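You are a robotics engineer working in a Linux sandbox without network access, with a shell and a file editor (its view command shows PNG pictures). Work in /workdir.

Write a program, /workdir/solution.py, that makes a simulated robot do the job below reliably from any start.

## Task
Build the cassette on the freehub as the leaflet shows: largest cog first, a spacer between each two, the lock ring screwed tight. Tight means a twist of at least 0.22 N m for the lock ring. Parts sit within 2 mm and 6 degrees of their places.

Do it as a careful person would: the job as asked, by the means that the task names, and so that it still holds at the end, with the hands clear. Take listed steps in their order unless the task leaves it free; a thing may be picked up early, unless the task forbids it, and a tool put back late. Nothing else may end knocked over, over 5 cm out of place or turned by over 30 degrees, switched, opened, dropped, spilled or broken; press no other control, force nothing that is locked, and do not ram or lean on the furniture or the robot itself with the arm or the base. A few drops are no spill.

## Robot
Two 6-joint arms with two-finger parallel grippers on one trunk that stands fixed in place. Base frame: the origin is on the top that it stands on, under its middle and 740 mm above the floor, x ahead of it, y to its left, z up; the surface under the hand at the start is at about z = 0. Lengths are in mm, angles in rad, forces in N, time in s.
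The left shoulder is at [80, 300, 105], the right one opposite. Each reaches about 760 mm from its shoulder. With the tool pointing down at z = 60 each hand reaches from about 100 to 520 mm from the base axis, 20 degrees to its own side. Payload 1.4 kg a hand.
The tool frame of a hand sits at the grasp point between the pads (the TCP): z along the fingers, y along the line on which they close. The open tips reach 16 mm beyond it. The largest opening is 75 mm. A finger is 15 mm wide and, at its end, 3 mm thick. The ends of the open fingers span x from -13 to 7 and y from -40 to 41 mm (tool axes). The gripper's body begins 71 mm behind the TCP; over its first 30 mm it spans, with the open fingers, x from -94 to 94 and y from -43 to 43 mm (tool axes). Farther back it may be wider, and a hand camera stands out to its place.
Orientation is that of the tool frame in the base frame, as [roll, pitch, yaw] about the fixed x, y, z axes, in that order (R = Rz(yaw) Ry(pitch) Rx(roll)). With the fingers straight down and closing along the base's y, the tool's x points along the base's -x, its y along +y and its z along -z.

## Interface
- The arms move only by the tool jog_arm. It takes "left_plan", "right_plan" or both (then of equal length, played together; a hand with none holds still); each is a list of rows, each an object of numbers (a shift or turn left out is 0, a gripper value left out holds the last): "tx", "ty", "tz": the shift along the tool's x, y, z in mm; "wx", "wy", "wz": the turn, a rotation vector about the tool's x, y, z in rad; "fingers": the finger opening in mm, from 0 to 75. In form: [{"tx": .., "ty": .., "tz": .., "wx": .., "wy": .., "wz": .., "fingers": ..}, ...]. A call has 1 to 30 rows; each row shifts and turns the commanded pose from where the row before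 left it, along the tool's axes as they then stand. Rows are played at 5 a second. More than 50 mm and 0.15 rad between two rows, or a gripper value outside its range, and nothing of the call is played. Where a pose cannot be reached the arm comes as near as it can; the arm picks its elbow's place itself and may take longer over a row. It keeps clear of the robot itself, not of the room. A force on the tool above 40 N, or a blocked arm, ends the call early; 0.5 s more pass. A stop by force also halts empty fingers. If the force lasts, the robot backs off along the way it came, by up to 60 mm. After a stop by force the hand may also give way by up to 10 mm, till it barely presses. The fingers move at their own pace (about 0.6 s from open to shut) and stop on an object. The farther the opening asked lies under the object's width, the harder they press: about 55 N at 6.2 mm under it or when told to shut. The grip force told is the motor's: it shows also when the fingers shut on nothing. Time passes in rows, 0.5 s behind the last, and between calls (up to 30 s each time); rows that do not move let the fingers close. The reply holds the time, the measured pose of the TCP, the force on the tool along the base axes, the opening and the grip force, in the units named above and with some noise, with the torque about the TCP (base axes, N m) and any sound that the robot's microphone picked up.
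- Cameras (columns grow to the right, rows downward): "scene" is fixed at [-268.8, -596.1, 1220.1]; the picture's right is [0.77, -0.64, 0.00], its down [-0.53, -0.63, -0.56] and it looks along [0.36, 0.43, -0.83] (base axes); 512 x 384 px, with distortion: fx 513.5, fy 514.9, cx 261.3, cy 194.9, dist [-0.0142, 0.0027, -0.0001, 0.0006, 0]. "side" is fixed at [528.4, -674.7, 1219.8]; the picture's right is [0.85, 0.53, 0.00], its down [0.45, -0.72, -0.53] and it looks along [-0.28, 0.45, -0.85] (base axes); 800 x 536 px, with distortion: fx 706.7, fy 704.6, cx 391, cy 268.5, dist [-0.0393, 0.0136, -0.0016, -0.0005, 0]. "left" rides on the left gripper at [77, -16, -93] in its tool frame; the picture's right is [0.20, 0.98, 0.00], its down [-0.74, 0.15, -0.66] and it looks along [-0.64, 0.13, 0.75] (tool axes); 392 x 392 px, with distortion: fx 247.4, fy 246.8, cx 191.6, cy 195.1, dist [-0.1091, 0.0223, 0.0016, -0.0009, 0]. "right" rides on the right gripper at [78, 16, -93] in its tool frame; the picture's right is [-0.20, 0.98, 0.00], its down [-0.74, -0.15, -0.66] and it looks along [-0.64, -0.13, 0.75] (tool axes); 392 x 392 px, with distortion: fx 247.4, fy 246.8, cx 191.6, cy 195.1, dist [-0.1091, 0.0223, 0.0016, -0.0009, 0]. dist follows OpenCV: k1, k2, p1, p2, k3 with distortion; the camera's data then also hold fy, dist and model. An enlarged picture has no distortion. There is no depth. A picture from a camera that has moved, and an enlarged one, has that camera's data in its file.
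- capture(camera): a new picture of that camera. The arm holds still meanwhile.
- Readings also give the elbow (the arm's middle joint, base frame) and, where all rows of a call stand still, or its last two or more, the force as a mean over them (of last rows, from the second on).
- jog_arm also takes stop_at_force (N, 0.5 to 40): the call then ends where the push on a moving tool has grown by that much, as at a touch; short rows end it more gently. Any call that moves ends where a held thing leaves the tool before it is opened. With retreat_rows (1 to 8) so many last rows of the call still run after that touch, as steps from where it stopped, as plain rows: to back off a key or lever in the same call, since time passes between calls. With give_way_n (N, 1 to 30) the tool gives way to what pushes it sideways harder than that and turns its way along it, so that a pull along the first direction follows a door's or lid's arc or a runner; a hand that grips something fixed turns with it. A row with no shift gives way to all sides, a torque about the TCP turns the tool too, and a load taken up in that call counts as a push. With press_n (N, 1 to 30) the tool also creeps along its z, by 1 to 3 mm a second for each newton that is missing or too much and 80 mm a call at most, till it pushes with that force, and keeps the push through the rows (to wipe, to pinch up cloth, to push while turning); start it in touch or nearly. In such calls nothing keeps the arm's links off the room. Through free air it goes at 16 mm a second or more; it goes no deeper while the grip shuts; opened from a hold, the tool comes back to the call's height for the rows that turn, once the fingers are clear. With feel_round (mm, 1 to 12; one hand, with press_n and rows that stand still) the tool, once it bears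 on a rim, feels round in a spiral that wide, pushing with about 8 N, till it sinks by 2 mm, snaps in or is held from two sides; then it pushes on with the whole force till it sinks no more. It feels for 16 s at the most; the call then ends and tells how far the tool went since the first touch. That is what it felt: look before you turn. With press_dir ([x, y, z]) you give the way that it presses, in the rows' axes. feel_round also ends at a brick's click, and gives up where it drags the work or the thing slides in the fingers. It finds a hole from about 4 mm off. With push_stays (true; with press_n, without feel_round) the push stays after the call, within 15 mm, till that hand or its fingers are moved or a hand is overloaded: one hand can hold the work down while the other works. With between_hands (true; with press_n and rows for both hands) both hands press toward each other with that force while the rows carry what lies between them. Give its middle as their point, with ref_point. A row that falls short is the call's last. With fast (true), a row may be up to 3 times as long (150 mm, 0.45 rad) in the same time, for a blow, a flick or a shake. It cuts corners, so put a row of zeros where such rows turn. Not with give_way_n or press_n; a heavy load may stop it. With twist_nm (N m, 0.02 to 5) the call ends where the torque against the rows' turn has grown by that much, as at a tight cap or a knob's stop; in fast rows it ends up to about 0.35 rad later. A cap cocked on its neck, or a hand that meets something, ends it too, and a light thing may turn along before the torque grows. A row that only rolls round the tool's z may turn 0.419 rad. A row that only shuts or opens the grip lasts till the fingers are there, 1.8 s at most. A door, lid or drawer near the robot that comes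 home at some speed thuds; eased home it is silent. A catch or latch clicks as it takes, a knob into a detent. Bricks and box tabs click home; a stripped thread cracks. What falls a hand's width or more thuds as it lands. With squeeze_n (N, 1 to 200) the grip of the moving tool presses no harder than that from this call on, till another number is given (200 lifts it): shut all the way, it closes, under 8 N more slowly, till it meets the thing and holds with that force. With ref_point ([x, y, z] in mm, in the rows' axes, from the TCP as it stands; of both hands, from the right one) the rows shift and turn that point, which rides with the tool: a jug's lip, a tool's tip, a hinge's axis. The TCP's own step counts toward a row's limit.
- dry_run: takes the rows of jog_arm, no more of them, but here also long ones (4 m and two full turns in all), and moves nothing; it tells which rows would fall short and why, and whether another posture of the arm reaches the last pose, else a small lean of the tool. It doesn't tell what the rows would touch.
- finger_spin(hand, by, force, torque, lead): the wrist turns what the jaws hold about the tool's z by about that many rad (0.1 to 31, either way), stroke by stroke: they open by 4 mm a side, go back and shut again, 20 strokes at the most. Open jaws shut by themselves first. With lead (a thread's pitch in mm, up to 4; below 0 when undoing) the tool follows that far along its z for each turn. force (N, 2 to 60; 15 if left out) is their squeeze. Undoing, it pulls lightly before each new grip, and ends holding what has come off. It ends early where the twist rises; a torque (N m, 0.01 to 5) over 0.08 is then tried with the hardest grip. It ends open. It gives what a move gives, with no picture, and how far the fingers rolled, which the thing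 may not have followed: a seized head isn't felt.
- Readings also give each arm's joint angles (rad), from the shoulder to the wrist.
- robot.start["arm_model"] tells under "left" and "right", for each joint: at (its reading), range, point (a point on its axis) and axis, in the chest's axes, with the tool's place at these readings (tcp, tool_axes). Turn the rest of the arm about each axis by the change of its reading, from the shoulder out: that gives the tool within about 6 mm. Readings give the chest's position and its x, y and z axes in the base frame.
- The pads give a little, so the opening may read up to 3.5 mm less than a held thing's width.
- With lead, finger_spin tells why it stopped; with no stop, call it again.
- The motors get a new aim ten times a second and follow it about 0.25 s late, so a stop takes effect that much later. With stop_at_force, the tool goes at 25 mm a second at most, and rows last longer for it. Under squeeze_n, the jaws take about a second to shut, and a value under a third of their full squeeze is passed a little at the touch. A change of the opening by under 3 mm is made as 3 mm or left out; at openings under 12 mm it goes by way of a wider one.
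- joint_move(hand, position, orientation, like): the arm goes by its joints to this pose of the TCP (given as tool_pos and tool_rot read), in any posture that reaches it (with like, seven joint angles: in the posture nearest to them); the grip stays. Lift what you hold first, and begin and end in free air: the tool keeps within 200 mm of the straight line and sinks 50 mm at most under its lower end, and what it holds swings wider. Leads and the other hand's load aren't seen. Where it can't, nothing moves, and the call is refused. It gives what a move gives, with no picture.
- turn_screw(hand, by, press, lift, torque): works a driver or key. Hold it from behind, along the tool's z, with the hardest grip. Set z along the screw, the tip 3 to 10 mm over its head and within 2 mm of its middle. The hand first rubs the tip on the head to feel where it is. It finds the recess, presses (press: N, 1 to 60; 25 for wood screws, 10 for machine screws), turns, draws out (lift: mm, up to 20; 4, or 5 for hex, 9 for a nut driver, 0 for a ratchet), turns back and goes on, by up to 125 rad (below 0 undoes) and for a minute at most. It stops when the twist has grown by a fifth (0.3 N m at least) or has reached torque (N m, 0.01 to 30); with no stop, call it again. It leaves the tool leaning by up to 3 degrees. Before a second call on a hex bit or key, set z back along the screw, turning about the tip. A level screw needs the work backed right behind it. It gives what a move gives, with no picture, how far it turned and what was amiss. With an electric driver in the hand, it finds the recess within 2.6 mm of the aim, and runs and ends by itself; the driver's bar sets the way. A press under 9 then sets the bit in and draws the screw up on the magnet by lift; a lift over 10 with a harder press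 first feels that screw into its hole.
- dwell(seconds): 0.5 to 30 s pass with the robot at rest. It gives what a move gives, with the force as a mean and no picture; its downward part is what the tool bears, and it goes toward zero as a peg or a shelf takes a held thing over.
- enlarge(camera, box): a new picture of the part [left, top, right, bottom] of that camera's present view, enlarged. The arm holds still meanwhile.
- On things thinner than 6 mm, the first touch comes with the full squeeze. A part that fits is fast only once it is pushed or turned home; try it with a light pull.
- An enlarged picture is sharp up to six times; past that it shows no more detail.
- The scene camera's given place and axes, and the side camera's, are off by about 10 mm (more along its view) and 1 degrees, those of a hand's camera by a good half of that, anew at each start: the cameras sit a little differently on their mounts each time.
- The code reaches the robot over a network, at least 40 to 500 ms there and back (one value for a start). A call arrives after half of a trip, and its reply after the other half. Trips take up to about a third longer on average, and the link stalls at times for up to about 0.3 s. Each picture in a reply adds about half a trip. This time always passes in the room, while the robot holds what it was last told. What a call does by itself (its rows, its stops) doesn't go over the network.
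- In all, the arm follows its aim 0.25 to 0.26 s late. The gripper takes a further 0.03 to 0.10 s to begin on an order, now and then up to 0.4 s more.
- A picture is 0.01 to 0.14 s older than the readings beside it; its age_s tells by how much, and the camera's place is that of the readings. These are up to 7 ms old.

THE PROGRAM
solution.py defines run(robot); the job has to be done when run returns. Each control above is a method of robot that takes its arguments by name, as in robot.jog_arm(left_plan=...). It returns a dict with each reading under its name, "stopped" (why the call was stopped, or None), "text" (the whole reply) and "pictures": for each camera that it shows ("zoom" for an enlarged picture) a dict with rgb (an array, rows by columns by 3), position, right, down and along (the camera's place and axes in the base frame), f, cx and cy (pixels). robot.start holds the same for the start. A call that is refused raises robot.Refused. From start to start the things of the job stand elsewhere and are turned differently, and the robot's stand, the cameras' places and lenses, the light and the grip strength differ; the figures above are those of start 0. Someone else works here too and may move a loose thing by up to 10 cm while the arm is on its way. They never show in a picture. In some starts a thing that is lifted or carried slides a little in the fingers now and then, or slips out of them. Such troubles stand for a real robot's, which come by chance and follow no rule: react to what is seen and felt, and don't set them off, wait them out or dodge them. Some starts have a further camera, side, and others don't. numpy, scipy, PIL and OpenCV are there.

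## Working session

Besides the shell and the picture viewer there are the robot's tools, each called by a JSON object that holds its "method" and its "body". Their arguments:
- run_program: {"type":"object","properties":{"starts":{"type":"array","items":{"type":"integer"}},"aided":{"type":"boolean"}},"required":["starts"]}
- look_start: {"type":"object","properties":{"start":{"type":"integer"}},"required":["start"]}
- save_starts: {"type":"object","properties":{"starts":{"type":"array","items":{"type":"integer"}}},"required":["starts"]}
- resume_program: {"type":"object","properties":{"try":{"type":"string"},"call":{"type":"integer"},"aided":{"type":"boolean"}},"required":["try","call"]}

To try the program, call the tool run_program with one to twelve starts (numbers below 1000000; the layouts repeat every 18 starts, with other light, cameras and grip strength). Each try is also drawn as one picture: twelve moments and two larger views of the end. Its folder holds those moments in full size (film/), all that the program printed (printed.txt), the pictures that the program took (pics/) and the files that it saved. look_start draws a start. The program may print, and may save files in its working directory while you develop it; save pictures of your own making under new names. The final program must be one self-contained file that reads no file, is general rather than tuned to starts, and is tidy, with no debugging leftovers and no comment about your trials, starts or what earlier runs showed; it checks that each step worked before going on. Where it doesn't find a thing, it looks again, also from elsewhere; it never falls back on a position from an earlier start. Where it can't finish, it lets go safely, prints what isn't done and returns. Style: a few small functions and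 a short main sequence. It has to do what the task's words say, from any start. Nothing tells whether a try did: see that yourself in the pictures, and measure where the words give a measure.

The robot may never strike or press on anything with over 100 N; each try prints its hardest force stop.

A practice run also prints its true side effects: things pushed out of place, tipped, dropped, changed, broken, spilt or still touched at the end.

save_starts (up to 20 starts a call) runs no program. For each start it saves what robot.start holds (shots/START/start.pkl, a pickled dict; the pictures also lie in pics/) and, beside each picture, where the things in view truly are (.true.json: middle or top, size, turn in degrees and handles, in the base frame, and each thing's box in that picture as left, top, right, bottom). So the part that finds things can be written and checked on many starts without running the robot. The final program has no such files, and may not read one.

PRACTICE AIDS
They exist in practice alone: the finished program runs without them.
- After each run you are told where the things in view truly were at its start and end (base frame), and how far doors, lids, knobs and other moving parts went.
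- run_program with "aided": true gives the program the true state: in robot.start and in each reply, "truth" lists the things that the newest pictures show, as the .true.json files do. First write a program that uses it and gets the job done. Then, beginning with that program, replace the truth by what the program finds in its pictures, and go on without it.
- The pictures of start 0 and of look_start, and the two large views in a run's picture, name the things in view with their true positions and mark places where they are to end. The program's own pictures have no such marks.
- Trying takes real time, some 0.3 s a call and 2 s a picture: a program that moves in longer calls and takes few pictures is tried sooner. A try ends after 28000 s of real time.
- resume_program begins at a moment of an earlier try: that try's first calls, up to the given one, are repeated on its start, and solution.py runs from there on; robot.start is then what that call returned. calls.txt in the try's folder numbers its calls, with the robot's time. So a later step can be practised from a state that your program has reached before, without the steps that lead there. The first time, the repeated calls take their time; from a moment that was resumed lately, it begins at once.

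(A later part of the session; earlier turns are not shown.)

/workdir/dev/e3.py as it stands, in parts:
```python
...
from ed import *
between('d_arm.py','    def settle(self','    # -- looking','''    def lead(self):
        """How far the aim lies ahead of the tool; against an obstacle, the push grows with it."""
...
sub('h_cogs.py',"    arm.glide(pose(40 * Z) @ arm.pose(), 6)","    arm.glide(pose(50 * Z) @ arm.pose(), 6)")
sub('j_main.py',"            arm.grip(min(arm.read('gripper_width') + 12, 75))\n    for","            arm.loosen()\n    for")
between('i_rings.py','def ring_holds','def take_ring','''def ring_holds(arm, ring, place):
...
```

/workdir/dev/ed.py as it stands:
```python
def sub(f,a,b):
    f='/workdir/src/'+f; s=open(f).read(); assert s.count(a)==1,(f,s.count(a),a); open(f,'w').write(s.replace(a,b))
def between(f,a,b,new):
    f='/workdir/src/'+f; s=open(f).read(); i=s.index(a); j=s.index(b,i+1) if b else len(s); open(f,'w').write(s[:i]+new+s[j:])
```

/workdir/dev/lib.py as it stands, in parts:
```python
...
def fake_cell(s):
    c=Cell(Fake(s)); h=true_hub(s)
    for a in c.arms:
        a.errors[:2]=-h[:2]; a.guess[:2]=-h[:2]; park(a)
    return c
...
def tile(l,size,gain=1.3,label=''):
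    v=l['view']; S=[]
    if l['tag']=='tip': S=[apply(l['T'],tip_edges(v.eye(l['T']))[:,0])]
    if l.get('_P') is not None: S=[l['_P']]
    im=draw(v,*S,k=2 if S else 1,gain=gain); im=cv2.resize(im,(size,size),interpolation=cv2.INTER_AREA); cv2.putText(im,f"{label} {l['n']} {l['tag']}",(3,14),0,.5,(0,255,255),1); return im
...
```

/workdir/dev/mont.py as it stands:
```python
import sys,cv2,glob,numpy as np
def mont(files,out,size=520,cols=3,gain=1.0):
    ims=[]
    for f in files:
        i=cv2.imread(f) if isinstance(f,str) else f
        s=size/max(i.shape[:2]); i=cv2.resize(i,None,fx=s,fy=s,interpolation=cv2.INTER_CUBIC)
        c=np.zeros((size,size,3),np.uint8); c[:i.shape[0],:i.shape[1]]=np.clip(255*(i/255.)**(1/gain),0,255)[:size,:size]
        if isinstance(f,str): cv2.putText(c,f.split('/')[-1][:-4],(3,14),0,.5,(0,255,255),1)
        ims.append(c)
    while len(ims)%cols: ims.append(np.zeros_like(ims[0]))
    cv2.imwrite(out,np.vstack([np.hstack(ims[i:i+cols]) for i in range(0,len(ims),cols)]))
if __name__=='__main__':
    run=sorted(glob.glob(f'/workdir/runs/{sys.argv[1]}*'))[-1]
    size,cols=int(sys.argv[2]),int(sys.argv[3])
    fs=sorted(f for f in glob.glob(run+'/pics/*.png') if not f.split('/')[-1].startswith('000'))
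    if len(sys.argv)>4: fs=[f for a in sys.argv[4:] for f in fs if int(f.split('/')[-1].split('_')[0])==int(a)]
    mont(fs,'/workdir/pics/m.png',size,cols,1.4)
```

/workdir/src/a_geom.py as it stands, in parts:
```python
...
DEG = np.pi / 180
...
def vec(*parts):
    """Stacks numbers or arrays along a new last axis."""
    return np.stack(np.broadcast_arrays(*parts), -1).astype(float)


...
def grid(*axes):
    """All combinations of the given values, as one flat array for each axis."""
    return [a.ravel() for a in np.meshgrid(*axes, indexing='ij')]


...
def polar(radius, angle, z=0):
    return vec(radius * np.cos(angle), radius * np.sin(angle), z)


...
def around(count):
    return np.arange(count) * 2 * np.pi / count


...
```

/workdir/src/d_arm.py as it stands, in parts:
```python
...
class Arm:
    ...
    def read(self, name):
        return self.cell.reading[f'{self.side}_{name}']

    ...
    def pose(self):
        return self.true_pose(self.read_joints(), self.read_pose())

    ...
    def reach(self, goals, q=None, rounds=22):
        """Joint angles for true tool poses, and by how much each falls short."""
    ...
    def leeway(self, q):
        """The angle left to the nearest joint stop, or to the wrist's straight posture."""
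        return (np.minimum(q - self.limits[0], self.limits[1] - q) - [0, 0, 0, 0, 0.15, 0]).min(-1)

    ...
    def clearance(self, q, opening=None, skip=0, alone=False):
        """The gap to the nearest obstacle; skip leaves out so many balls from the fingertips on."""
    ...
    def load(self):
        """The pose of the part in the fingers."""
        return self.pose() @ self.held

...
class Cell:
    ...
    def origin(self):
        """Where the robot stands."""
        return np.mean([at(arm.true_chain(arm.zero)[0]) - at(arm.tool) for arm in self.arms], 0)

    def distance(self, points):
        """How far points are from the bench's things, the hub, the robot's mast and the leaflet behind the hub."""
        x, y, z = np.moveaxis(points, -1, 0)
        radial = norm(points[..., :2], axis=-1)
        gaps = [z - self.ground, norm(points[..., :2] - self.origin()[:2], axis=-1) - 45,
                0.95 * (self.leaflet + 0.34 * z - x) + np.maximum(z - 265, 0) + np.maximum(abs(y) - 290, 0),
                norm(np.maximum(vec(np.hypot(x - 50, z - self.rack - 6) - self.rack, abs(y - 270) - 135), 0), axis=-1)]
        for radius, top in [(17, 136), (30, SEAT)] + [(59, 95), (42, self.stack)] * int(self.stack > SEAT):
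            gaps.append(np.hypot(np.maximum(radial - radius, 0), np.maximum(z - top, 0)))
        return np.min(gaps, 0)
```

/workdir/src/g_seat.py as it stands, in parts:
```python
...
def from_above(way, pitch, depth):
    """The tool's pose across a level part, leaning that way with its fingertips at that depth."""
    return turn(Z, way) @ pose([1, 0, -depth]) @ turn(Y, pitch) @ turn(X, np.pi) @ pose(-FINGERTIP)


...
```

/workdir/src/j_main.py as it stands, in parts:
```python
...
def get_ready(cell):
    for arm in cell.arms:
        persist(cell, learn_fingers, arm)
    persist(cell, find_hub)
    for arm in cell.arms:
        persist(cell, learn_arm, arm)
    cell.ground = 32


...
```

```bash
cd /workdir; cat runs/039_start201/printed.txt | tail -30; grep -il "dropped" runs/*/printed.txt; grep -h SOUND runs/039_start201/dev.txt | cut -c1-200
```

```text
dropped on purpose; trying again
the right hand did not get hold of the spacer; trying again
dropped on purpose; trying again
the right hand did not get hold of the spacer; trying again
dropped on purpose; trying again
dropped on purpose; trying again
the right arm: stopped in row 10 (right hand): the held thing left the tool; the commanded pose is now the measured one; trying again
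dropped on purpose; trying again
the left arm: stopped in row 18 (left hand): the held thing left the tool; the commanded pose is now the measured one; trying again
the left arm: stopped in row 3 (left hand): the force on the tool passed its limit at 45 N (the readings are from after the stop); the commanded pose is now the measured one; trying again
the right arm: stopped in row 5 (right hand): the held thing left the tool; the commanded pose is now the measured one; trying again
dropped on purpose; trying again
dropped on purpose; trying again
dropped on purpose; trying again
dropped on purpose; trying again
dropped on purpose; trying again
dropped on purpose; trying again
FAILED Lost('the 14T cog is nowhere to be seen')
runs/030_start41/printed.txt
runs/031_start0/printed.txt
runs/031_start14/printed.txt
runs/031_start3/printed.txt
runs/033_start3/printed.txt
runs/036_start0/printed.txt
runs/036_start13/printed.txt
runs/036_start14/printed.txt
runs/036_start8/printed.txt
runs/039_start200/printed.txt
runs/039_start201/printed.txt
runs/039_start202/printed.txt
runs/039_start204/printed.txt
[72] SOUND ['heard: thud']
[370] SOUND ['heard: thud']
[398] SOUND ['heard: thud']
[799] SOUND ['heard: thud']
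[880] SOUND ['heard: thud']
```

```bash
cd /workdir; sed -n 122,135p runs/039_start201/calls.txt | cut -c1-150; cat > solution.py <<'E'
def run(robot):
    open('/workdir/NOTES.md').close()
    robot.dwell(seconds=2)
E
```

```text
122 276.4 s jog_arm
123 277.2 s jog_arm
124 278.1 s jog_arm
125 279.2 s jog_arm
126 280.6 s jog_arm
127 281.8 s jog_arm
128 283.2 s jog_arm
129 284.4 s jog_arm
130 287.4 s jog_arm
131 288.8 s jog_arm
132 290.4 s jog_arm
133 290.5 s enlarge
134 296.6 s jog_arm
135 302.9 s jog_arm
```

{"method": "resume_program", "body": {"try": "039_start201", "call": 133}}

```text
start 201: the program ran to its end; ended at 293 s after 1 calls; force stops 0; side effects: none; picture: runs/040_start201/film.png
truly, at the start (base frame, mm): twenty-eight tooth cog middle [340.0, 393.0, 65.0], turned 90.0 degrees; cog spacer middle [276.0, -102.0, 17.0], turned -90.0 degrees; twenty-four tooth cog middle [340.0, 293.0, 57.0], turned 90.0 degrees; cog spacer middle [274.0, -184.0, 14.0], turned -90.0 degrees; twenty-one tooth cog middle [340.0, 493.0, 50.0], turned 90.0 degrees; cog spacer middle [270.0, -250.0, 17.0], turned -90.0 degrees; eighteen tooth cog middle [339.0, 245.0, 44.0], turned 0.0 degrees; cog spacer middle [360.0, -100.0, 17.0], turned -90.0 degrees; sixteen tooth cog middle [339.0, 345.0, 40.0], turned 0.0 degrees; cog spacer middle [363.0, -164.0, 14.0], turned -89.0 degrees; fourteen tooth cog middle [338.0, 445.0, 36.0], turned 0.0 degrees; lock ring middle [360.0, -250.0, 20.0], turned -90.0 degrees; leaflet middle [559.0, 82.0, 133.0], turned -74.0 degrees; enamel mug middle [630.0, -480.0, 40.0], turned -76.0 degrees
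truly, at the end (base frame, mm): twenty-eight tooth cog middle [290.0, 100.0, 93.0], turned 30.0 degrees; cog spacer middle [276.0, -102.0, 17.0], turned -90.0 degrees; twenty-four tooth cog middle [340.0, 293.0, 57.0], turned 90.0 degrees; cog spacer middle [274.0, -184.0, 14.0], turned -90.0 degrees; twenty-one tooth cog middle [340.0, 493.0, 50.0], turned 90.0 degrees; cog spacer middle [270.0, -250.0, 17.0], turned -90.0 degrees; eighteen tooth cog middle [339.0, 245.0, 44.0], turned 0.0 degrees; cog spacer middle [360.0, -100.0, 17.0], turned -90.0 degrees; sixteen tooth cog middle [339.0, 345.0, 40.0], turned 0.0 degrees; cog spacer middle [363.0, -164.0, 14.0], turned -89.0 degrees; fourteen tooth cog middle [338.0, 445.0, 36.0], turned 0.0 degrees; lock ring middle [360.0, -250.0, 20.0], turned -90.0 degrees; leaflet middle [559.0, 82.0, 133.0], turned -74.0 degrees
```

{"method": "resume_program", "body": {"try": "039_start201", "call": 624}}

```text
start 201: the program ran to its end; ended at 1231 s after 1 calls; force stops 3, the hardest at 61 N; side effects: cs cog21 was dropped, not set down; cs cog28 was dropped, not set down; cs cog24 was dropped, not set down; picture: runs/041_start201/film.png
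truly, at the start (base frame, mm): twenty-eight tooth cog middle [340.0, 393.0, 65.0], turned 90.0 degrees; cog spacer middle [276.0, -102.0, 17.0], turned -90.0 degrees; twenty-four tooth cog middle [340.0, 293.0, 57.0], turned 90.0 degrees; cog spacer middle [274.0, -184.0, 14.0], turned -90.0 degrees; twenty-one tooth cog middle [340.0, 493.0, 50.0], turned 90.0 degrees; cog spacer middle [270.0, -250.0, 17.0], turned -90.0 degrees; eighteen tooth cog middle [339.0, 245.0, 44.0], turned 0.0 degrees; cog spacer middle [360.0, -100.0, 17.0], turned -90.0 degrees; sixteen tooth cog middle [339.0, 345.0, 40.0], turned 0.0 degrees; cog spacer middle [363.0, -164.0, 14.0], turned -89.0 degrees; fourteen tooth cog middle [338.0, 445.0, 36.0], turned 0.0 degrees; lock ring middle [360.0, -250.0, 20.0], turned -90.0 degrees; leaflet middle [559.0, 82.0, 133.0], turned -74.0 degrees; enamel mug middle [630.0, -480.0, 40.0], turned -76.0 degrees
truly, at the end (base frame, mm): twenty-eight tooth cog middle [290.0, 100.0, 93.0], turned 26.0 degrees; cog spacer middle [289.0, 101.0, 118.0], turned -123.0 degrees; twenty-four tooth cog middle [104.0, 18.0, 1.0], turned -4.0 degrees; cog spacer middle [274.0, -184.0, 14.0], turned -90.0 degrees; twenty-one tooth cog middle [269.0, -8.0, 1.0], turned 66.0 degrees; cog spacer middle [270.0, -250.0, 17.0], turned -90.0 degrees; eighteen tooth cog middle [339.0, 245.0, 44.0], turned 0.0 degrees; cog spacer middle [290.0, 100.0, 96.0], turned -135.0 degrees; sixteen tooth cog middle [339.0, 345.0, 40.0], turned 0.0 degrees; cog spacer middle [225.0, 216.0, 2.0], turned 7.0 degrees; fourteen tooth cog middle [338.0, 445.0, 36.0], turned 0.0 degrees; lock ring middle [360.0, -250.0, 20.0], turned -90.0 degrees; leaflet middle [559.0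, 82.0, 133.0], turned -74.0 degrees
```

```bash
cd /workdir; awk '/^PART 2/,/^PART 3/' runs/039_start201/dev.txt | cut -c1-170 | head -14;  awk '/^PART 4/,/^PART 5/' runs/039_start201/dev.txt | cut -c1-170 | head -40; cat solution.py
```

```text
PART 2 24T cog
[267] cog {'teeth': 24, 'T': [40.5, 316.8, 55.6, 76.7, -59.1, 58.5], 'share': 0.16}
[270] cog {'teeth': 24, 'T': [48.0, 191.5, 56.0, 30.5, -113.6, 107.9], 'share': 0.65}
[271] cog {'teeth': 24, 'T': [48.1, 191.5, 56.1, 30.5, -113.6, 108.0], 'share': 0.7}
[271] choice {'cost': 0.16}
[276] shut {'w': 1.5, 'name': '24T cog'}
DROP 24T cog left [-62. -44. 207.] tilt 69 ['hand_over', 'show_cog', 'choose', 'travel']
[282] trouble {'why': 'dropped on purpose'}
[288] cog {'teeth': 24, 'T': [2.8, 4.1, 107.5, 12.8, 11.4, 161.8], 'share': 0.21}
[289] tip {'T': [-2.0, 1.6, 69.4, 0.0, -0.0, -0.0], 'share': 0.88}
[289] seated {'name': '24T cog', 'dz': -2.13, 'share': 0.06}
[292] cog {'teeth': 24, 'T': [-81.5, -52.3, 6.6, -3.1, -1.8, 113.4], 'share': 0.98}
[293] cog {'teeth': 24, 'T': [-81.3, -52.2, 6.1, 0.0, -3.2, -6.5], 'share': 0.83}
[296] choice {'side': 'right', 'cost': -3.22, 'way': -15.02, 'lean': 0.0}
PART 4 21T cog
[440] cog {'teeth': 21, 'T': [44.5, 239.3, 46.3, 84.3, 43.6, -41.8], 'share': 0.18}
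[443] cog {'teeth': 21, 'T': [43.7, 202.7, 51.2, 68.9, -68.7, 70.0], 'share': 0.16}
[446] cog {'teeth': 21, 'T': [46.8, 390.8, 52.4, 70.5, 71.7, -68.7], 'share': 0.75}
[447] cog {'teeth': 21, 'T': [46.6, 390.8, 52.6, 70.8, 71.8, -68.6], 'share': 0.77}
[447] choice {'cost': 0.11}
[452] shut {'w': 1.5, 'name': '21T cog'}
DROP 21T cog left [-54. 392. 116.] tilt 88 ['hand_over', 'show_cog', 'choose', 'travel']
[457] trouble {'why': 'dropped on purpose'}
[463] cog {'teeth': 21, 'T': [-56.4, 333.6, 2.7, 1.2, -0.2, 87.7], 'share': 0.58}
[464] cog {'teeth': 21, 'T': [-56.6, 333.6, 2.7, -0.5, 1.3, -152.3], 'share': 0.51}
[465] choice {'side': 'left', 'cost': -2.77, 'way': -105.01, 'lean': 0.0}
[466] cog {'teeth': 21, 'T': [-54.8, 332.6, 1.6, -0.8, 0.7, -152.7], 'share': 0.75}
[470] down {'tip': [-30.51, 2.71, -2.67], 'F': [-1.0, 1.1, 6.7]}
[471] shut {'w': 28.2, 'name': '21T cog'}
[473] STOP jog_arm stopped in row 18 (left hand): the held thing left the tool; the commanded pose is now the
[474] trouble {'why': 'the left arm: stopped in row 18 (left hand): the held thing left the tool; the commanded pose is now the measured one'}
[480] cog {'teeth': 21, 'T': [-8.9, -5.6, 111.9, -21.2, -2.2, 86.1], 'share': 0.21}
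[481] tip {'T': [-1.8, 1.4, 69.5, -0.0, -0.0, 0.0], 'share': 0.74}
[481] seated {'name': '21T cog', 'dz': -1.2, 'share': 0.1}
[484] cog {'teeth': 21, 'T': [-51.8, -36.3, 24.6, -37.0, -26.1, 170.8], 'share': 0.93}
[485] cog {'teeth': 21, 'T': [-51.7, -36.2, 24.4, 3.1, -30.6, 55.3], 'share': 0.88}
[486] choice {'side': 'left', 'cost': -1.38, 'way': 82.6, 'lean': 0.0}
[487] cog {'teeth': 21, 'T': [-50.8, -36.8, 23.3, 3.8, -30.4, 55.4], 'share': 0.54}
[488] bears {'lead': [4.33, -9.74, -43.24], 'F': [-18.7, -2.3, 29.5], 'push': 28}
[489] STOP jog_arm stopped in row 3 (left hand): the force on the tool passed its limit at 45 N (the readings
[490] trouble {'why': 'the left arm: stopped in row 3 (left hand): the force on the tool passed its limit at 45 N (the readings are from after the stop); the commanded po
[496] cog {'teeth': 21, 'T': [10.5, 2.0, 107.7, 13.0, 8.8, 123.0], 'share': 0.18}
[497] tip {'T': [-0.2, 1.4, 67.8, 0.0, -0.0, 0.0], 'share': 0.78}
[497] seated {'name': '21T cog', 'dz': 1.32, 'share': 0.09}
[500] cog {'teeth': 21, 'T': [-51.9, -36.2, 25.3, 28.1, -13.1, -62.0], 'share': 0.94}
[501] cog {'teeth': 21, 'T': [-51.8, -35.9, 25.0, -36.5, -26.4, 170.9], 'share': 0.87}
[503] choice {'side': 'right', 'cost': -0.95, 'way': -83.04, 'lean': 0.0}
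[504] cog {'teeth': 21, 'T': [-52.0, -33.6, 22.3, 3.0, -30.0, 55.5], 'share': 0.81}
[510] bears {'lead': [-0.14, 2.38, -13.07], 'F': [-1.4, 0.5, 9.0], 'push': 11}
[510] down {'tip': [-27.89, -4.97, 0.02], 'F': [-1.4, 0.5, 9.0]}
[511] shut {'w': 29.8, 'name': '21T cog'}
[513] STOP jog_arm stopped in row 5 (right hand): the held thing left the tool; the commanded pose is now the
[514] trouble {'why': 'the right arm: stopped in row 5 (right hand): the held thing left the tool; the commanded pose is now the measured one'}
[520] cog {'teeth': 21, 'T': [-75.7, -52.6, 7.2, 5.0, -1.5, -146.3], 'share': 0.97}
def run(robot):
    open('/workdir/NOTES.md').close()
    robot.dwell(seconds=2)
```

{"method": "resume_program", "body": {"try": "039_start201", "call": 288}}

```text
start 201: the program ran to its end; ended at 545 s after 1 calls; force stops 0; side effects: none; picture: runs/042_start201/film.png
truly, at the start (base frame, mm): twenty-eight tooth cog middle [340.0, 393.0, 65.0], turned 90.0 degrees; cog spacer middle [276.0, -102.0, 17.0], turned -90.0 degrees; twenty-four tooth cog middle [340.0, 293.0, 57.0], turned 90.0 degrees; cog spacer middle [274.0, -184.0, 14.0], turned -90.0 degrees; twenty-one tooth cog middle [340.0, 493.0, 50.0], turned 90.0 degrees; cog spacer middle [270.0, -250.0, 17.0], turned -90.0 degrees; eighteen tooth cog middle [339.0, 245.0, 44.0], turned 0.0 degrees; cog spacer middle [360.0, -100.0, 17.0], turned -90.0 degrees; sixteen tooth cog middle [339.0, 345.0, 40.0], turned 0.0 degrees; cog spacer middle [363.0, -164.0, 14.0], turned -89.0 degrees; fourteen tooth cog middle [338.0, 445.0, 36.0], turned 0.0 degrees; lock ring middle [360.0, -250.0, 20.0], turned -90.0 degrees; leaflet middle [559.0, 82.0, 133.0], turned -74.0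 degrees; enamel mug middle [630.0, -480.0, 40.0], turned -76.0 degrees
truly, at the end (base frame, mm): twenty-eight tooth cog middle [290.0, 100.0, 93.0], turned 28.0 degrees; cog spacer middle [276.0, -102.0, 17.0], turned -90.0 degrees; twenty-four tooth cog middle [197.0, 41.0, 1.0], turned -131.0 degrees; cog spacer middle [274.0, -184.0, 14.0], turned -90.0 degrees; twenty-one tooth cog middle [340.0, 493.0, 50.0], turned 90.0 degrees; cog spacer middle [270.0, -250.0, 17.0], turned -90.0 degrees; eighteen tooth cog middle [339.0, 245.0, 44.0], turned 0.0 degrees; cog spacer middle [290.0, 100.0, 96.0], turned -137.0 degrees; sixteen tooth cog middle [339.0, 345.0, 40.0], turned 0.0 degrees; cog spacer middle [389.0, -160.0, 10.0], turned -60.0 degrees; fourteen tooth cog middle [338.0, 445.0, 36.0], turned 0.0 degrees; lock ring middle [360.0, -250.0, 20.0], turned -90.0 degrees; leaflet middle [559.0, 82.0, 133.0], turned -74.0 degrees
```

```bash
cd /workdir; awk '/^PART 5/,/^PART 6/' runs/039_start200/dev.txt | cut -c1-190 | sed -n '8,42p'; python3 - <<'E'
import pickle,numpy as np
np.set_printoptions(precision=1,suppress=True,linewidth=200)
T=pickle.load(open('/workdir/runs/039_start200/trace.pkl','rb'))
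for t in T:
    if 500<=t[0]<=516: print(t[0],t[1],t[2][-4:],np.array(t[3]),np.array(t[4]),t[5]-t[4])
E
```

```text
[483] shut {'w': 41.4, 'name': 'spacer'}
DROP spacer right [ 19. -63. 174.] tilt 16 ['add_spacer', 'hook_spacer', 'bring_ring', 'travel']
[488] trouble {'why': 'dropped on purpose'}
[494] ring {'T': [3.0, 3.2, 107.8, 44.4, 1.8, 0.6], 'score': 0.0, 'share': 0.32}
[495] tip {'T': [-1.4, 1.4, 70.1, 0.0, 0.0, 0.0], 'share': 0.64}
[495] seated {'name': 'spacer', 'dz': -0.51, 'share': 0.23}
[498] ring {'T': [7.7, -54.8, 2.5, 0.0, -0.5, 0.0], 'score': 0.87, 'share': 0.81}
[499] ring {'T': [6.9, -54.5, 3.8, -0.2, 0.2, -0.0], 'score': 0.87, 'share': 0.85}
[501] choice {'side': 'right', 'cost': 42.97, 'way': -80.17, 'lean': 36.0}
[509] ring {'T': [3.2, -47.4, 6.5, 0.3, 0.2, -0.0], 'score': 0.92, 'share': 0.8}
[512] bears {'lead': [-16.56, 22.22, -23.32], 'F': [5.3, -30.4, 20.3], 'push': 28}
[513] STOP jog_arm stopped in row 2 (right hand): the force on the tool passed its limit at 44 N (the reading
[514] trouble {'why': 'the right arm: stopped in row 2 (right hand): the force on the tool passed its limit at 44 N (the readings are from after the stop); the commanded pos'}
[520] ring {'T': [4.9, -6.2, 135.1, -42.3, -9.8, -0.9], 'score': 0.26, 'share': 0.27}
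[521] tip {'T': [-0.0, 0.7, 69.3, 0.0, -0.0, 0.0], 'share': 0.61}
[521] seated {'name': 'spacer', 'dz': -0.39, 'share': 0.18}
[524] ring {'T': [5.9, -56.4, 5.1, 0.1, 1.9, -0.0], 'score': 0.86, 'share': 0.79}
[525] ring {'T': [6.1, -56.1, 4.0, -0.2, 0.4, 0.0], 'score': 0.9, 'share': 0.89}
[527] choice {'side': 'right', 'cost': 48.52, 'way': -80.31, 'lean': 36.0}
[533] ring {'T': [3.2, -48.0, 6.1, 0.2, 0.1, 0.0], 'score': 0.93, 'share': 0.8}
[536] bears {'lead': [-13.3, 23.2, -22.79], 'F': [2.9, -29.0, 20.4], 'push': 28}
[537] STOP jog_arm stopped in row 2 (right hand): the force on the tool passed its limit at 43 N (the reading
[538] trouble {'why': 'the right arm: stopped in row 2 (right hand): the force on the tool passed its limit at 43 N (the readings are from after the stop); the commanded pos'}
[544] ring {'T': [8.6, 8.3, 113.0, 11.5, -0.5, -0.1], 'score': 0.0, 'share': 0.33}
[545] tip {'T': [-1.2, 1.0, 69.1, -0.0, -0.0, 0.0], 'share': 0.61}
[545] seated {'name': 'spacer', 'dz': 0.4, 'share': 0.18}
[548] ring {'T': [6.1, -54.4, 4.0, -0.4, 0.7, -0.0], 'score': 1.0, 'share': 0.97}
[549] ring {'T': [5.7, -54.1, 4.1, -0.2, 0.4, 0.0], 'score': 1.0, 'share': 0.95}
[551] choice {'side': 'right', 'cost': 69.0, 'way': -80.29, 'lean': 36.0}
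[557] bears {'lead': [-13.77, 26.46, 7.28], 'F': [4.6, -13.3, 6.1], 'push': 28}
[559] ring {'T': [2.9, -47.2, 6.4, -0.2, 0.0, -0.0], 'score': 0.91, 'share': 0.8}
[562] STOP jog_arm stopped in row 2 (right hand): the force on the tool passed its limit at 41 N (the reading
[563] trouble {'why': 'the right arm: stopped in row 2 (right hand): the force on the tool passed its limit at 41 N (the readings are from after the stop); the commanded pos'}
[569] ring {'T': [11.9, -8.8, 123.9, -44.9, -22.6, -3.0], 'score': 0.29, 'share': 0.29}
[570] tip {'T': [-0.7, 1.0, 69.5, 0.0, 0.0, -0.0], 'share': 0.61}
500 left ['stand_over', 'park', 'travel', 'play'] [ 0.4 -1.   0.1] [363.  299.5 249. ] [1.2 0.2 5.3]
501 right ['stand_over', 'choose', 'travel', 'play'] [ 1.  -3.3  2.8] [305.3  41.3  63.6] [-7.8  8.6 -8.6]
502 right ['settle', 'glide', 'follow', 'play'] [ 0.1 -6.6  1.9] [298.6  44.3  46.3] [-9.5 13.8 -7.9]
503 right ['settle', 'glide', 'follow', 'play'] [ 3.5 -7.4  5.4] [298.7  45.2  45.5] [-11.1  18.5  -6.3]
504 right ['settle', 'glide', 'follow', 'play'] [ 4.1 -9.2  6.2] [298.7  45.7  45.4] [-12.6  22.7  -4.5]
505 right ['settle', 'glide', 'follow', 'play'] [  3.4 -12.2   6.2] [298.7  46.3  45.3] [-14.2  26.3  -2.6]
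506 right ['settle', 'glide', 'follow', 'play'] [  5.  -10.3   7.2] [298.7  46.9  45. ] [-15.8  29.3  -0.4]
507 right ['settle', 'glide', 'follow', 'play'] [  3.1 -13.2   2.5] [298.6  47.1  45.1] [-17.2  32.2   1.6]
508 right ['take_ring', 'feel_for_ring', 'grip', 'play'] [  3.5 -12.9   4. ] [298.6  47.1  45. ] [-17.2  32.2   1.7]
510 right ['settle', 'glide', 'follow', 'play'] [  5.3 -17.6  11.4] [298.1  48.2  44.6] [-23.   40.6  -6.8]
511 right ['settle', 'glide', 'follow', 'play'] [  4.3 -26.   14.1] [297.3  48.9  43.7] [-28.5  48.1 -14.4]
512 right ['settle', 'glide', 'follow', 'play'] [  5.3 -30.4  20.3] [296.9  49.9  43.3] [-33.7  54.4 -21.6]
513 right ['settle', 'glide', 'follow', 'play'] [ 0.4 -2.8  1.6] [297.7  40.7  41.4] [-40.5  69.2 -35. ]
```

```bash
cd /workdir; python3 - <<'E'
exec(open('dev/lib.py').read())
L=load('039_start200'); L2=load('039_start201')
a=[l for l in L if l['view'] and 495<=l['n']<=540][:5]; b=[l for l in L2 if l['view'] and l['n'] in (484,487,504)]
mont([tile(l,360,1.3,'200') for l in a]+[tile(l,360,1.3,'201') for l in b],'pics/m.png',360,4)
E
```

```text
(no output)
```

View /workdir/pics/m.png

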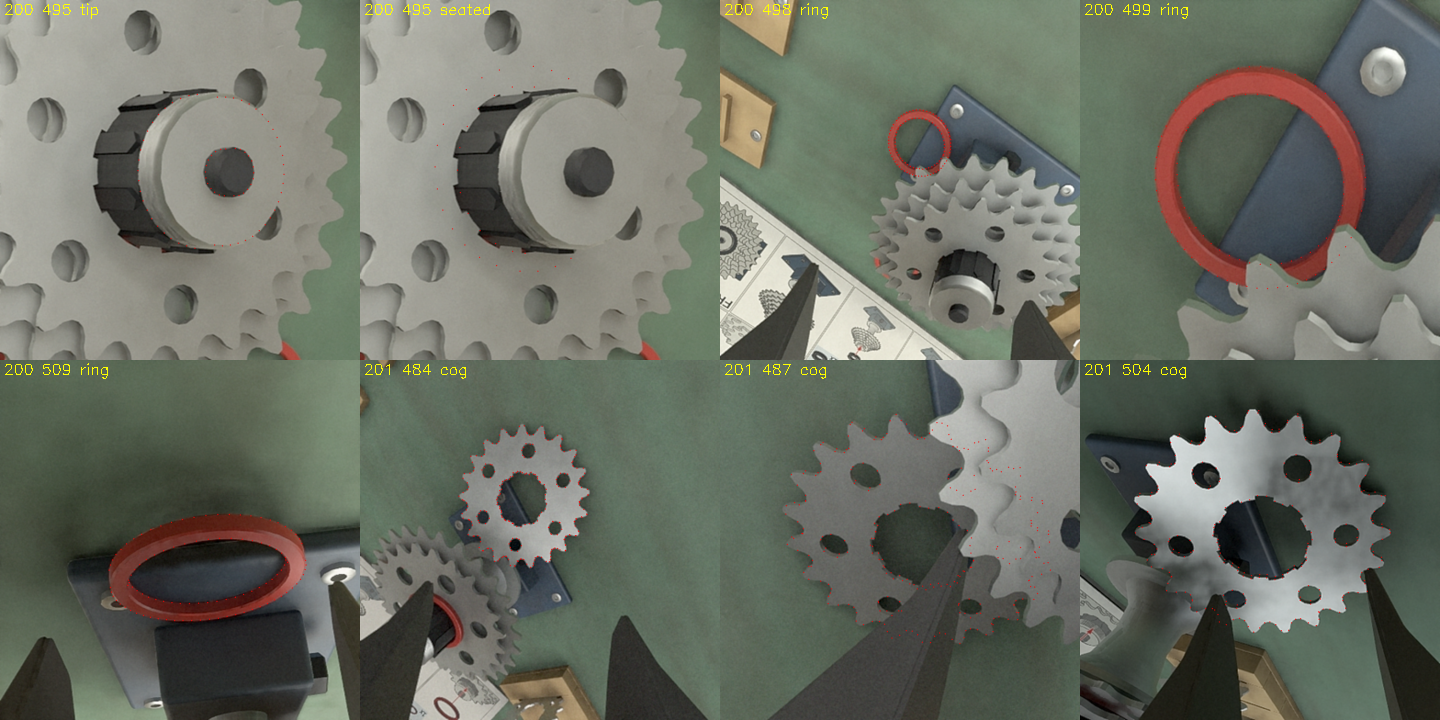

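```bash
cd /workdir; awk '/^PART 1 /,/^\[157\]/' runs/039_start201/dev.txt | cut -c1-170; for f in runs/0{2[1-9],35}*/dev.txt; do grep -B3 -H "held thing left" $f | grep -v trouble | grep -A1 -B1 -E "shut|above" | cut -c6-130 | tail -3; done 2>/dev/null | head -40; for d in runs/034*; do echo $d; grep -c . $d/calls.txt; grep -n "left the tool" $d/printed.txt | cut -c1-90; done; python3 - <<'E'
exec(open('dev/lib.py').read())
L=load('039_start201')
a=[l for l in L if l['view'] and 134<=l['n']<=186]
print([l['n'] for l in a])
mont([tile(l,360,1.3,'201') for l in a[:8]],'pics/m.png',360,4)
E
```

```text
PART 1 spacer
[136] ring {'T': [76.1, -263.8, 8.1, 1.0, 9.1, 0.0], 'score': 0.97, 'share': 0.99}
[137] ring {'T': [74.8, -263.5, 10.2, 1.0, 9.6, -0.1], 'score': 0.97, 'share': 0.93}
[139] choice {'side': 'right', 'cost': 25.11, 'way': -95.73, 'lean': 30.0}
[142] ring {'T': [72.6, -259.2, 13.9, 0.7, 10.1, -0.1], 'score': 0.93, 'share': 0.82}
[146] down {'lift': 1.0, 'off': [-1.1, -0.25, -0.43], 'F': [-0.7, 0.3, 0.3]}
[147] felt {'excess': 4.0}
[153] ring {'T': [76.1, -258.6, 14.6, 0.2, 10.1, -0.0], 'score': 0.95, 'share': 0.9}
[156] down {'lift': 2.5, 'off': [-0.44, 0.72, -0.69], 'F': [2.1, -0.8, 1.1]}
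[157] felt {'excess': 3.8}
026_start7/dev.txt-[654] down {'tip': [-21.08, -6.23, 0.9], 'F': [1.3, 0.4, 1.5]}
026_start7/dev.txt-[656] shut {'w': 10.6, 'name': '14T cog'}
026_start7/dev.txt:[657] STOP jog_arm stopped in row 4 (left hand): the held thing left the tool; the commanded pose is now t

027_start38/dev.txt-[455] shut {'w': 1.3, 'name': '16T cog'}
027_start38/dev.txt-[460] tip {'T': [1.0, 0.5, 69.3, 0.0, 0.0, -0.0], 'share': 0.71}
027_start41/dev.txt-[125] down {'tip': [-4.89, 35.12, -1.27], 'F': [1.6, -2.2, 3.5]}
027_start41/dev.txt-[127] shut {'w': 40.8, 'name': '28T cog'}
027_start41/dev.txt-[129] SOUND ['heard: thud']
028_start41/dev.txt-[275] cog {'teeth': 28, 'T': [-171.5, -51.4, 1.5, -0.2, 0.5, -69.0], 'share': 0.78}
028_start41/dev.txt-[281] shut {'w': 39.6, 'name': '28T cog'}
028_start41/dev.txt:[282] STOP jog_arm stopped in row 3 (left hand): the held thing left the tool; the commanded pose is now 
035_start100/dev.txt-[314] choice {'cost': 0.06}
035_start100/dev.txt-[324] shut {'w': 1.2, 'name': '18T cog'}
035_start100/dev.txt:[325] STOP jog_arm stopped in row 4 (left hand): the held thing left the tool; the commanded pose is now
035_start101/dev.txt-[310] shut {'w': 1.4, 'name': '18T cog'}
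035_start101/dev.txt-[315] tip {'T': [0.8, 0.4, 69.3, 0.0, 0.0, -0.0], 'share': 0.68}
runs/034_start100
635
runs/034_start101
738
runs/034_start102
748
1:the right arm: stopped in row 17 (right hand): the held thing left the tool; the command
runs/034_start103
779
1:the right arm: stopped in row 25 (right hand): the held thing left the tool; the command
2:the left arm: stopped in row 25 (left hand): the held thing left the tool; the commanded
runs/034_start104
733
runs/034_start105
635
[136, 137, 142, 153, 163, 179, 180, 186]
```

View /workdir/pics/m.png

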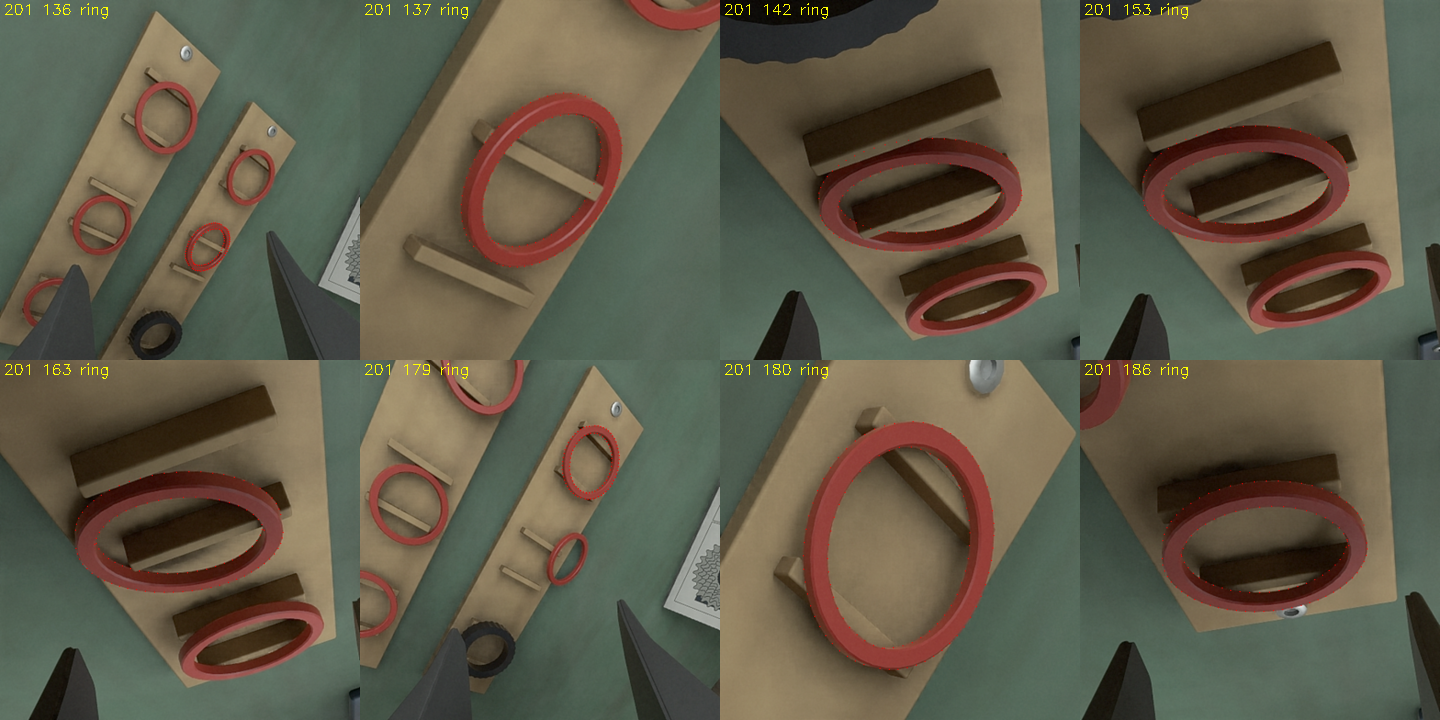

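```bash
cd /workdir; awk '/^PART 10/,0' runs/039_start201/dev.txt | cut -c1-130 | sed -n '6,20p'; python3 - <<'E'
exec(open('dev/lib.py').read())
L=load('039_start201')
a=[l for l in L if l['view'] and 936<=l['n']<=975]
print([l['n'] for l in a])
mont([tile(dict(l,_P=None),360,1.3,'201') for l in a[:8]],'pics/m.png',360,4)
E
```

```text
DROP 14T cog left [ 44. 339.  69.] tilt 90 ['take_cog', 'take_standing', 'glide', 'follow']
[931] trouble {'why': 'dropped on purpose'}
[937] cog {'teeth': 14, 'T': [154.9, 260.7, 0.5, 18.9, 2.7, 145.3], 'share': 0.15}
[940] cog {'teeth': 14, 'T': [40.5, 293.1, 36.0, 89.9, 21.5, -20.8], 'share': 0.21}
[943] cog {'teeth': 14, 'T': [60.6, 191.8, 35.2, 13.3, -119.0, 118.1], 'share': 0.21}
[946] cog {'teeth': 14, 'T': [33.9, 365.4, 35.3, 54.8, 88.8, -90.0], 'share': 0.18}
[948] cog {'teeth': 14, 'T': [32.6, 242.4, 34.9, 92.0, -2.8, 1.9], 'share': 0.17}
[951] cog {'teeth': 14, 'T': [46.1, 244.5, 36.0, 20.0, 113.2, -120.3], 'share': 0.21}
[954] cog {'teeth': 14, 'T': [46.0, 407.8, 38.5, 58.9, -84.2, 85.4], 'share': 0.14}
[957] cog {'teeth': 14, 'T': [65.6, 273.0, 1.0, -1.7, 23.3, 148.8], 'share': 0.17}
[959] cog {'teeth': 14, 'T': [66.0, 378.2, 14.6, -13.4, -6.8, -20.6], 'share': 0.29}
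[962] cog {'teeth': 14, 'T': [88.8, 284.0, 2.3, 13.6, -3.2, 72.6], 'share': 0.14}
[965] cog {'teeth': 14, 'T': [83.2, 133.6, 15.4, 24.5, -6.1, 158.2], 'share': 0.26}
[967] cog {'teeth': 14, 'T': [57.9, 399.9, 1.6, 18.5, 11.6, -126.1], 'share': 0.17}
[969] cog {'teeth': 14, 'T': [87.8, 465.4, 15.1, -27.4, -7.5, -171.4], 'share': 0.17}
[937, 940, 943, 946, 948, 951, 954, 957, 959, 962, 965, 967, 969, 971, 973, 975]
```

View /workdir/pics/m.png

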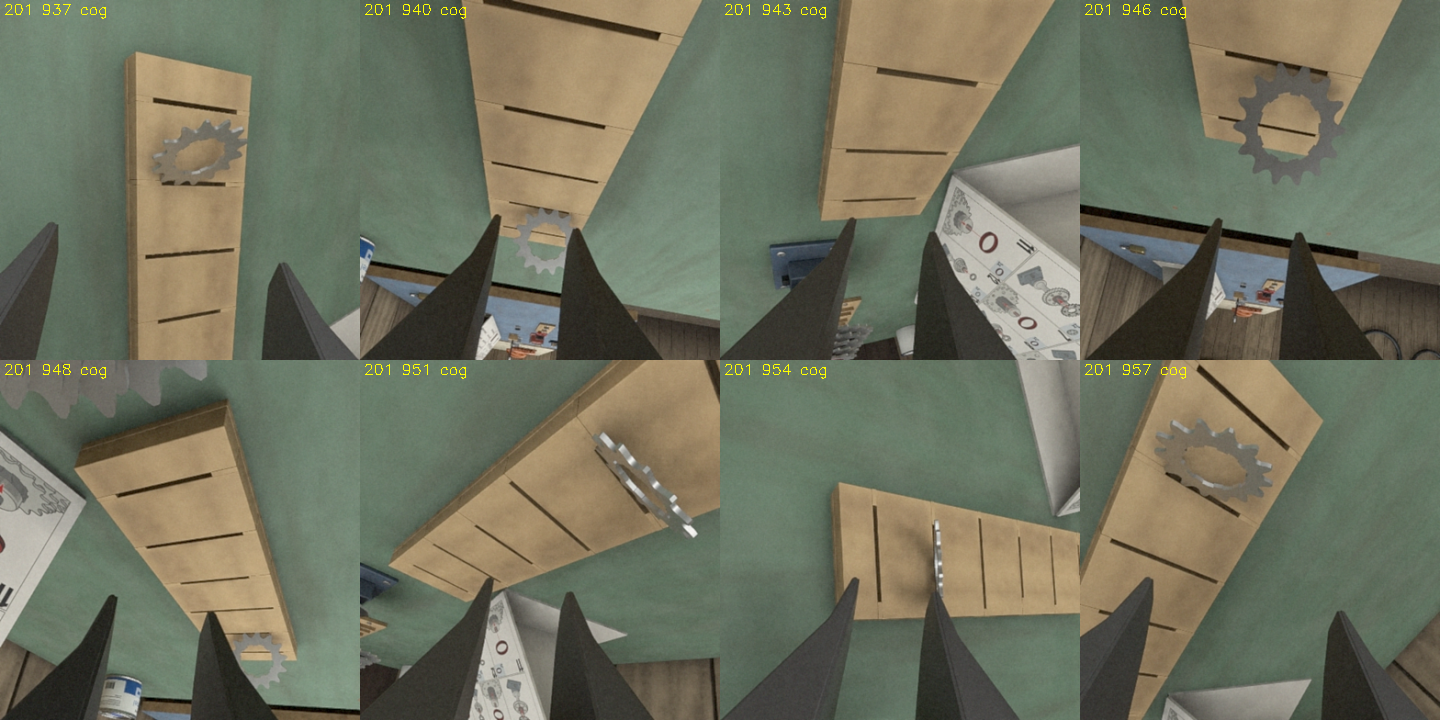

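```bash
cd /workdir; cp -r src dev/old6; cat > dev/t40.py <<'E'
exec(open('/workdir/dev/lib.py').read())
for s in (0,14,8,3):
    c=fake_cell(s); c.ground=32; c.stack=115; c.rack=35
    for d in (48,62,78):
        out=[]
        for b in around(8):
            p=pose(polar(d,b,8)); row=[]
            for opening,off,leans in ((57,0,[24,30,36,42]),(57,0,[-40,-32,-24,24,32,40]),(0,10,[-40,-32,-24,24,32,40])):
                w,l=grid(around(24),np.array(leans)*DEG); H=pose(polar(off,b))@p@from_above(w,l,3); best=-99
                for a in c.arms:
                    q,short=a.reach(np.stack([H,pose(30*Z)@H])); cl=a.clearance(q,opening=opening,skip=6,alone=True)
                    cl=np.where((short<1)&(a.leeway(q)>0.02),cl,-99).min(0); best=max(best,cl.max())
                row.append(int(best))
            out.append('%3d/%3d/%3d'%tuple(row))
        print(s,d,' '.join(out))
E
python3 dev/t40.py
```

```text
0 48 -16/-16/ -2  -7/ -7/ -7  -7/ -7/  0  -7/  0/  0  -7/  0/  0  -7/ -7/  0  -7/ -7/  0  -7/  0/  0
0 62 -14/-13/ -5  -4/ -2/ -1   2/  0/  0   2/  0/  0   2/  0/  0   2/  0/  0   2/  0/  0  -4/  0/  0
0 78 -13/-13/  1   2/ -3/  2   5/  8/  5   5/  8/  5   5/  8/  4   5/  8/  5   5/  8/  5   2/  0/  4
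14 48 -16/-16/ -2 -13/-14/-13  -7/ -7/  0  -7/ -7/  0  -7/  0/  0  -7/  0/  0  -7/  0/  0  -7/ -3/  0
14 62 -14/-13/ -1  -6/-10/ -7   2/ -2/  0   0/  0/  0   2/  0/  0   2/  0/  0   2/  0/  0  -4/  0/  0
14 78 -13/-13/  1  -7/ -3/  2   5/  8/  5   2/  0/  4   5/  8/  5   5/  8/  5   5/  8/  5   2/  0/  4
8 48 -16/-16/ -2  -7/ -7/ -7  -7/ -7/  0  -7/  0/  0  -7/  0/  0  -7/ -7/  0  -7/ -6/  0  -7/  0/  0
8 62 -14/-13/ -1  -4/ -2/ -1   2/  0/  0   2/  0/  0   2/  0/  0   2/  0/  0   2/  0/  0  -4/  0/  0
8 78 -13/-13/  1   2/ -3/  2   5/  8/  5   5/  8/  5   5/  8/  5   5/  8/  5   5/  8/  5   2/  0/  4
3 48 -16/-16/ -2 -13/-11/ -9  -7/ -7/  0  -7/ -7/  0  -7/  0/  0  -7/  0/  0  -7/ -7/  0  -7/ -3/  0
3 62 -14/-13/ -1  -4/ -7/ -7   2/ -2/  0   2/  0/  0   2/  0/  0   2/  0/  0   2/  0/  0  -4/  0/  0
3 78 -13/-13/  1   2/ -3/  2   5/  8/  5   5/  8/  4   5/  8/  5   5/  8/  5   5/  8/  5   2/  0/  4
```

```bash
cd /workdir; python3 - <<'E'
exec(open('dev/ed.py').read())
sub('d_arm.py',"gaps = [z - self.ground, norm(points[..., :2] - self.origin()[:2], axis=-1) - 45,","gaps = [z - self.ground, norm(np.maximum(vec(z - 32, 140 - abs(y)), 0), axis=-1),\n                norm(points[..., :2] - self.origin()[:2], axis=-1) - 45,")
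sub('j_main.py',"cell.ground = 32","cell.ground = 5")
E
sed -i 's/c.ground=32/c.ground=5/; s/\[-40,-32,-24,24,32,40\]/[-40,-30,30,38,46]/g; s/\[24,30,36,42\]/[30,38,46]/' dev/t40.py; python3 dev/t40.py
```

```text
0 48 -14/ -7/  0  -4/ -4/ -8  -4/ -4/  2   0/  0/  2   5/  7/ 11   0/  0/  2  -4/ -4/  2  -4/ -4/ -8
0 62 -15/-13/ -6  -4/ -4/ -2  -2/ -2/  6   5/  5/  5   6/  6/ 10   5/  5/  5  -2/ -2/  6  -2/ -2/ -2
0 78 -13/ -8/  3  -2/ -2/  0   5/  5/  5   8/  8/ 12   8/  8/ 13   8/  8/ 13   5/  5/  5  -2/ -2/  2
14 48 -15/-13/ -5 -13/-13/-13  -4/ -4/ -6   0/  0/ 11   5/ 11/ 14   0/  0/ 11  -4/ -4/  2  -4/ -4/ -8
14 62 -15/-13/  2 -12/-12/ -6  -2/ -2/ -2   5/  5/ 14   6/ 14/ 14   5/ 10/ 14  -2/ -2/  6  -2/ -2/ -2
14 78 -13/-13/  3  -7/ -7/  0   5/  5/  5   5/ 14/ 14  17/ 17/ 16   8/ 12/ 13   5/  5/  5  -2/ -2/  2
8 48 -14/ -7/ -1  -4/ -4/ -8  -4/ -4/  2   0/  0/ 11   5/ 11/ 14   0/  0/ 11  -4/ -4/  2  -4/ -4/ -8
8 62 -15/-12/  2  -4/ -4/ -2  -2/ -2/  6   5/ 10/ 14   6/ 14/ 14   5/ 10/ 14  -2/ -2/  6  -2/ -2/ -2
8 78 -13/ -8/  3  -2/ -2/  0   5/  5/  5   8/ 14/ 14  17/ 17/ 16   8/ 14/ 14   5/  5/  5  -2/ -2/  2
3 48 -14/-13/ -4 -13/-13/ -9  -4/ -4/  2   0/  0/ 11   5/ 11/ 14   0/  0/ 11  -4/ -4/  2  -4/ -4/ -8
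3 62 -15/-13/ -2  -4/ -4/ -2  -2/ -2/ -2   5/ 10/ 14   6/ 14/ 14   5/ 10/ 14  -2/ -2/  6  -2/ -2/ -2
3 78 -13/-13/  0  -2/ -2/  0   5/  5/  5   8/ 14/ 14  17/ 17/ 16   8/ 14/ 14   5/  5/  5  -2/ -2/  2
```

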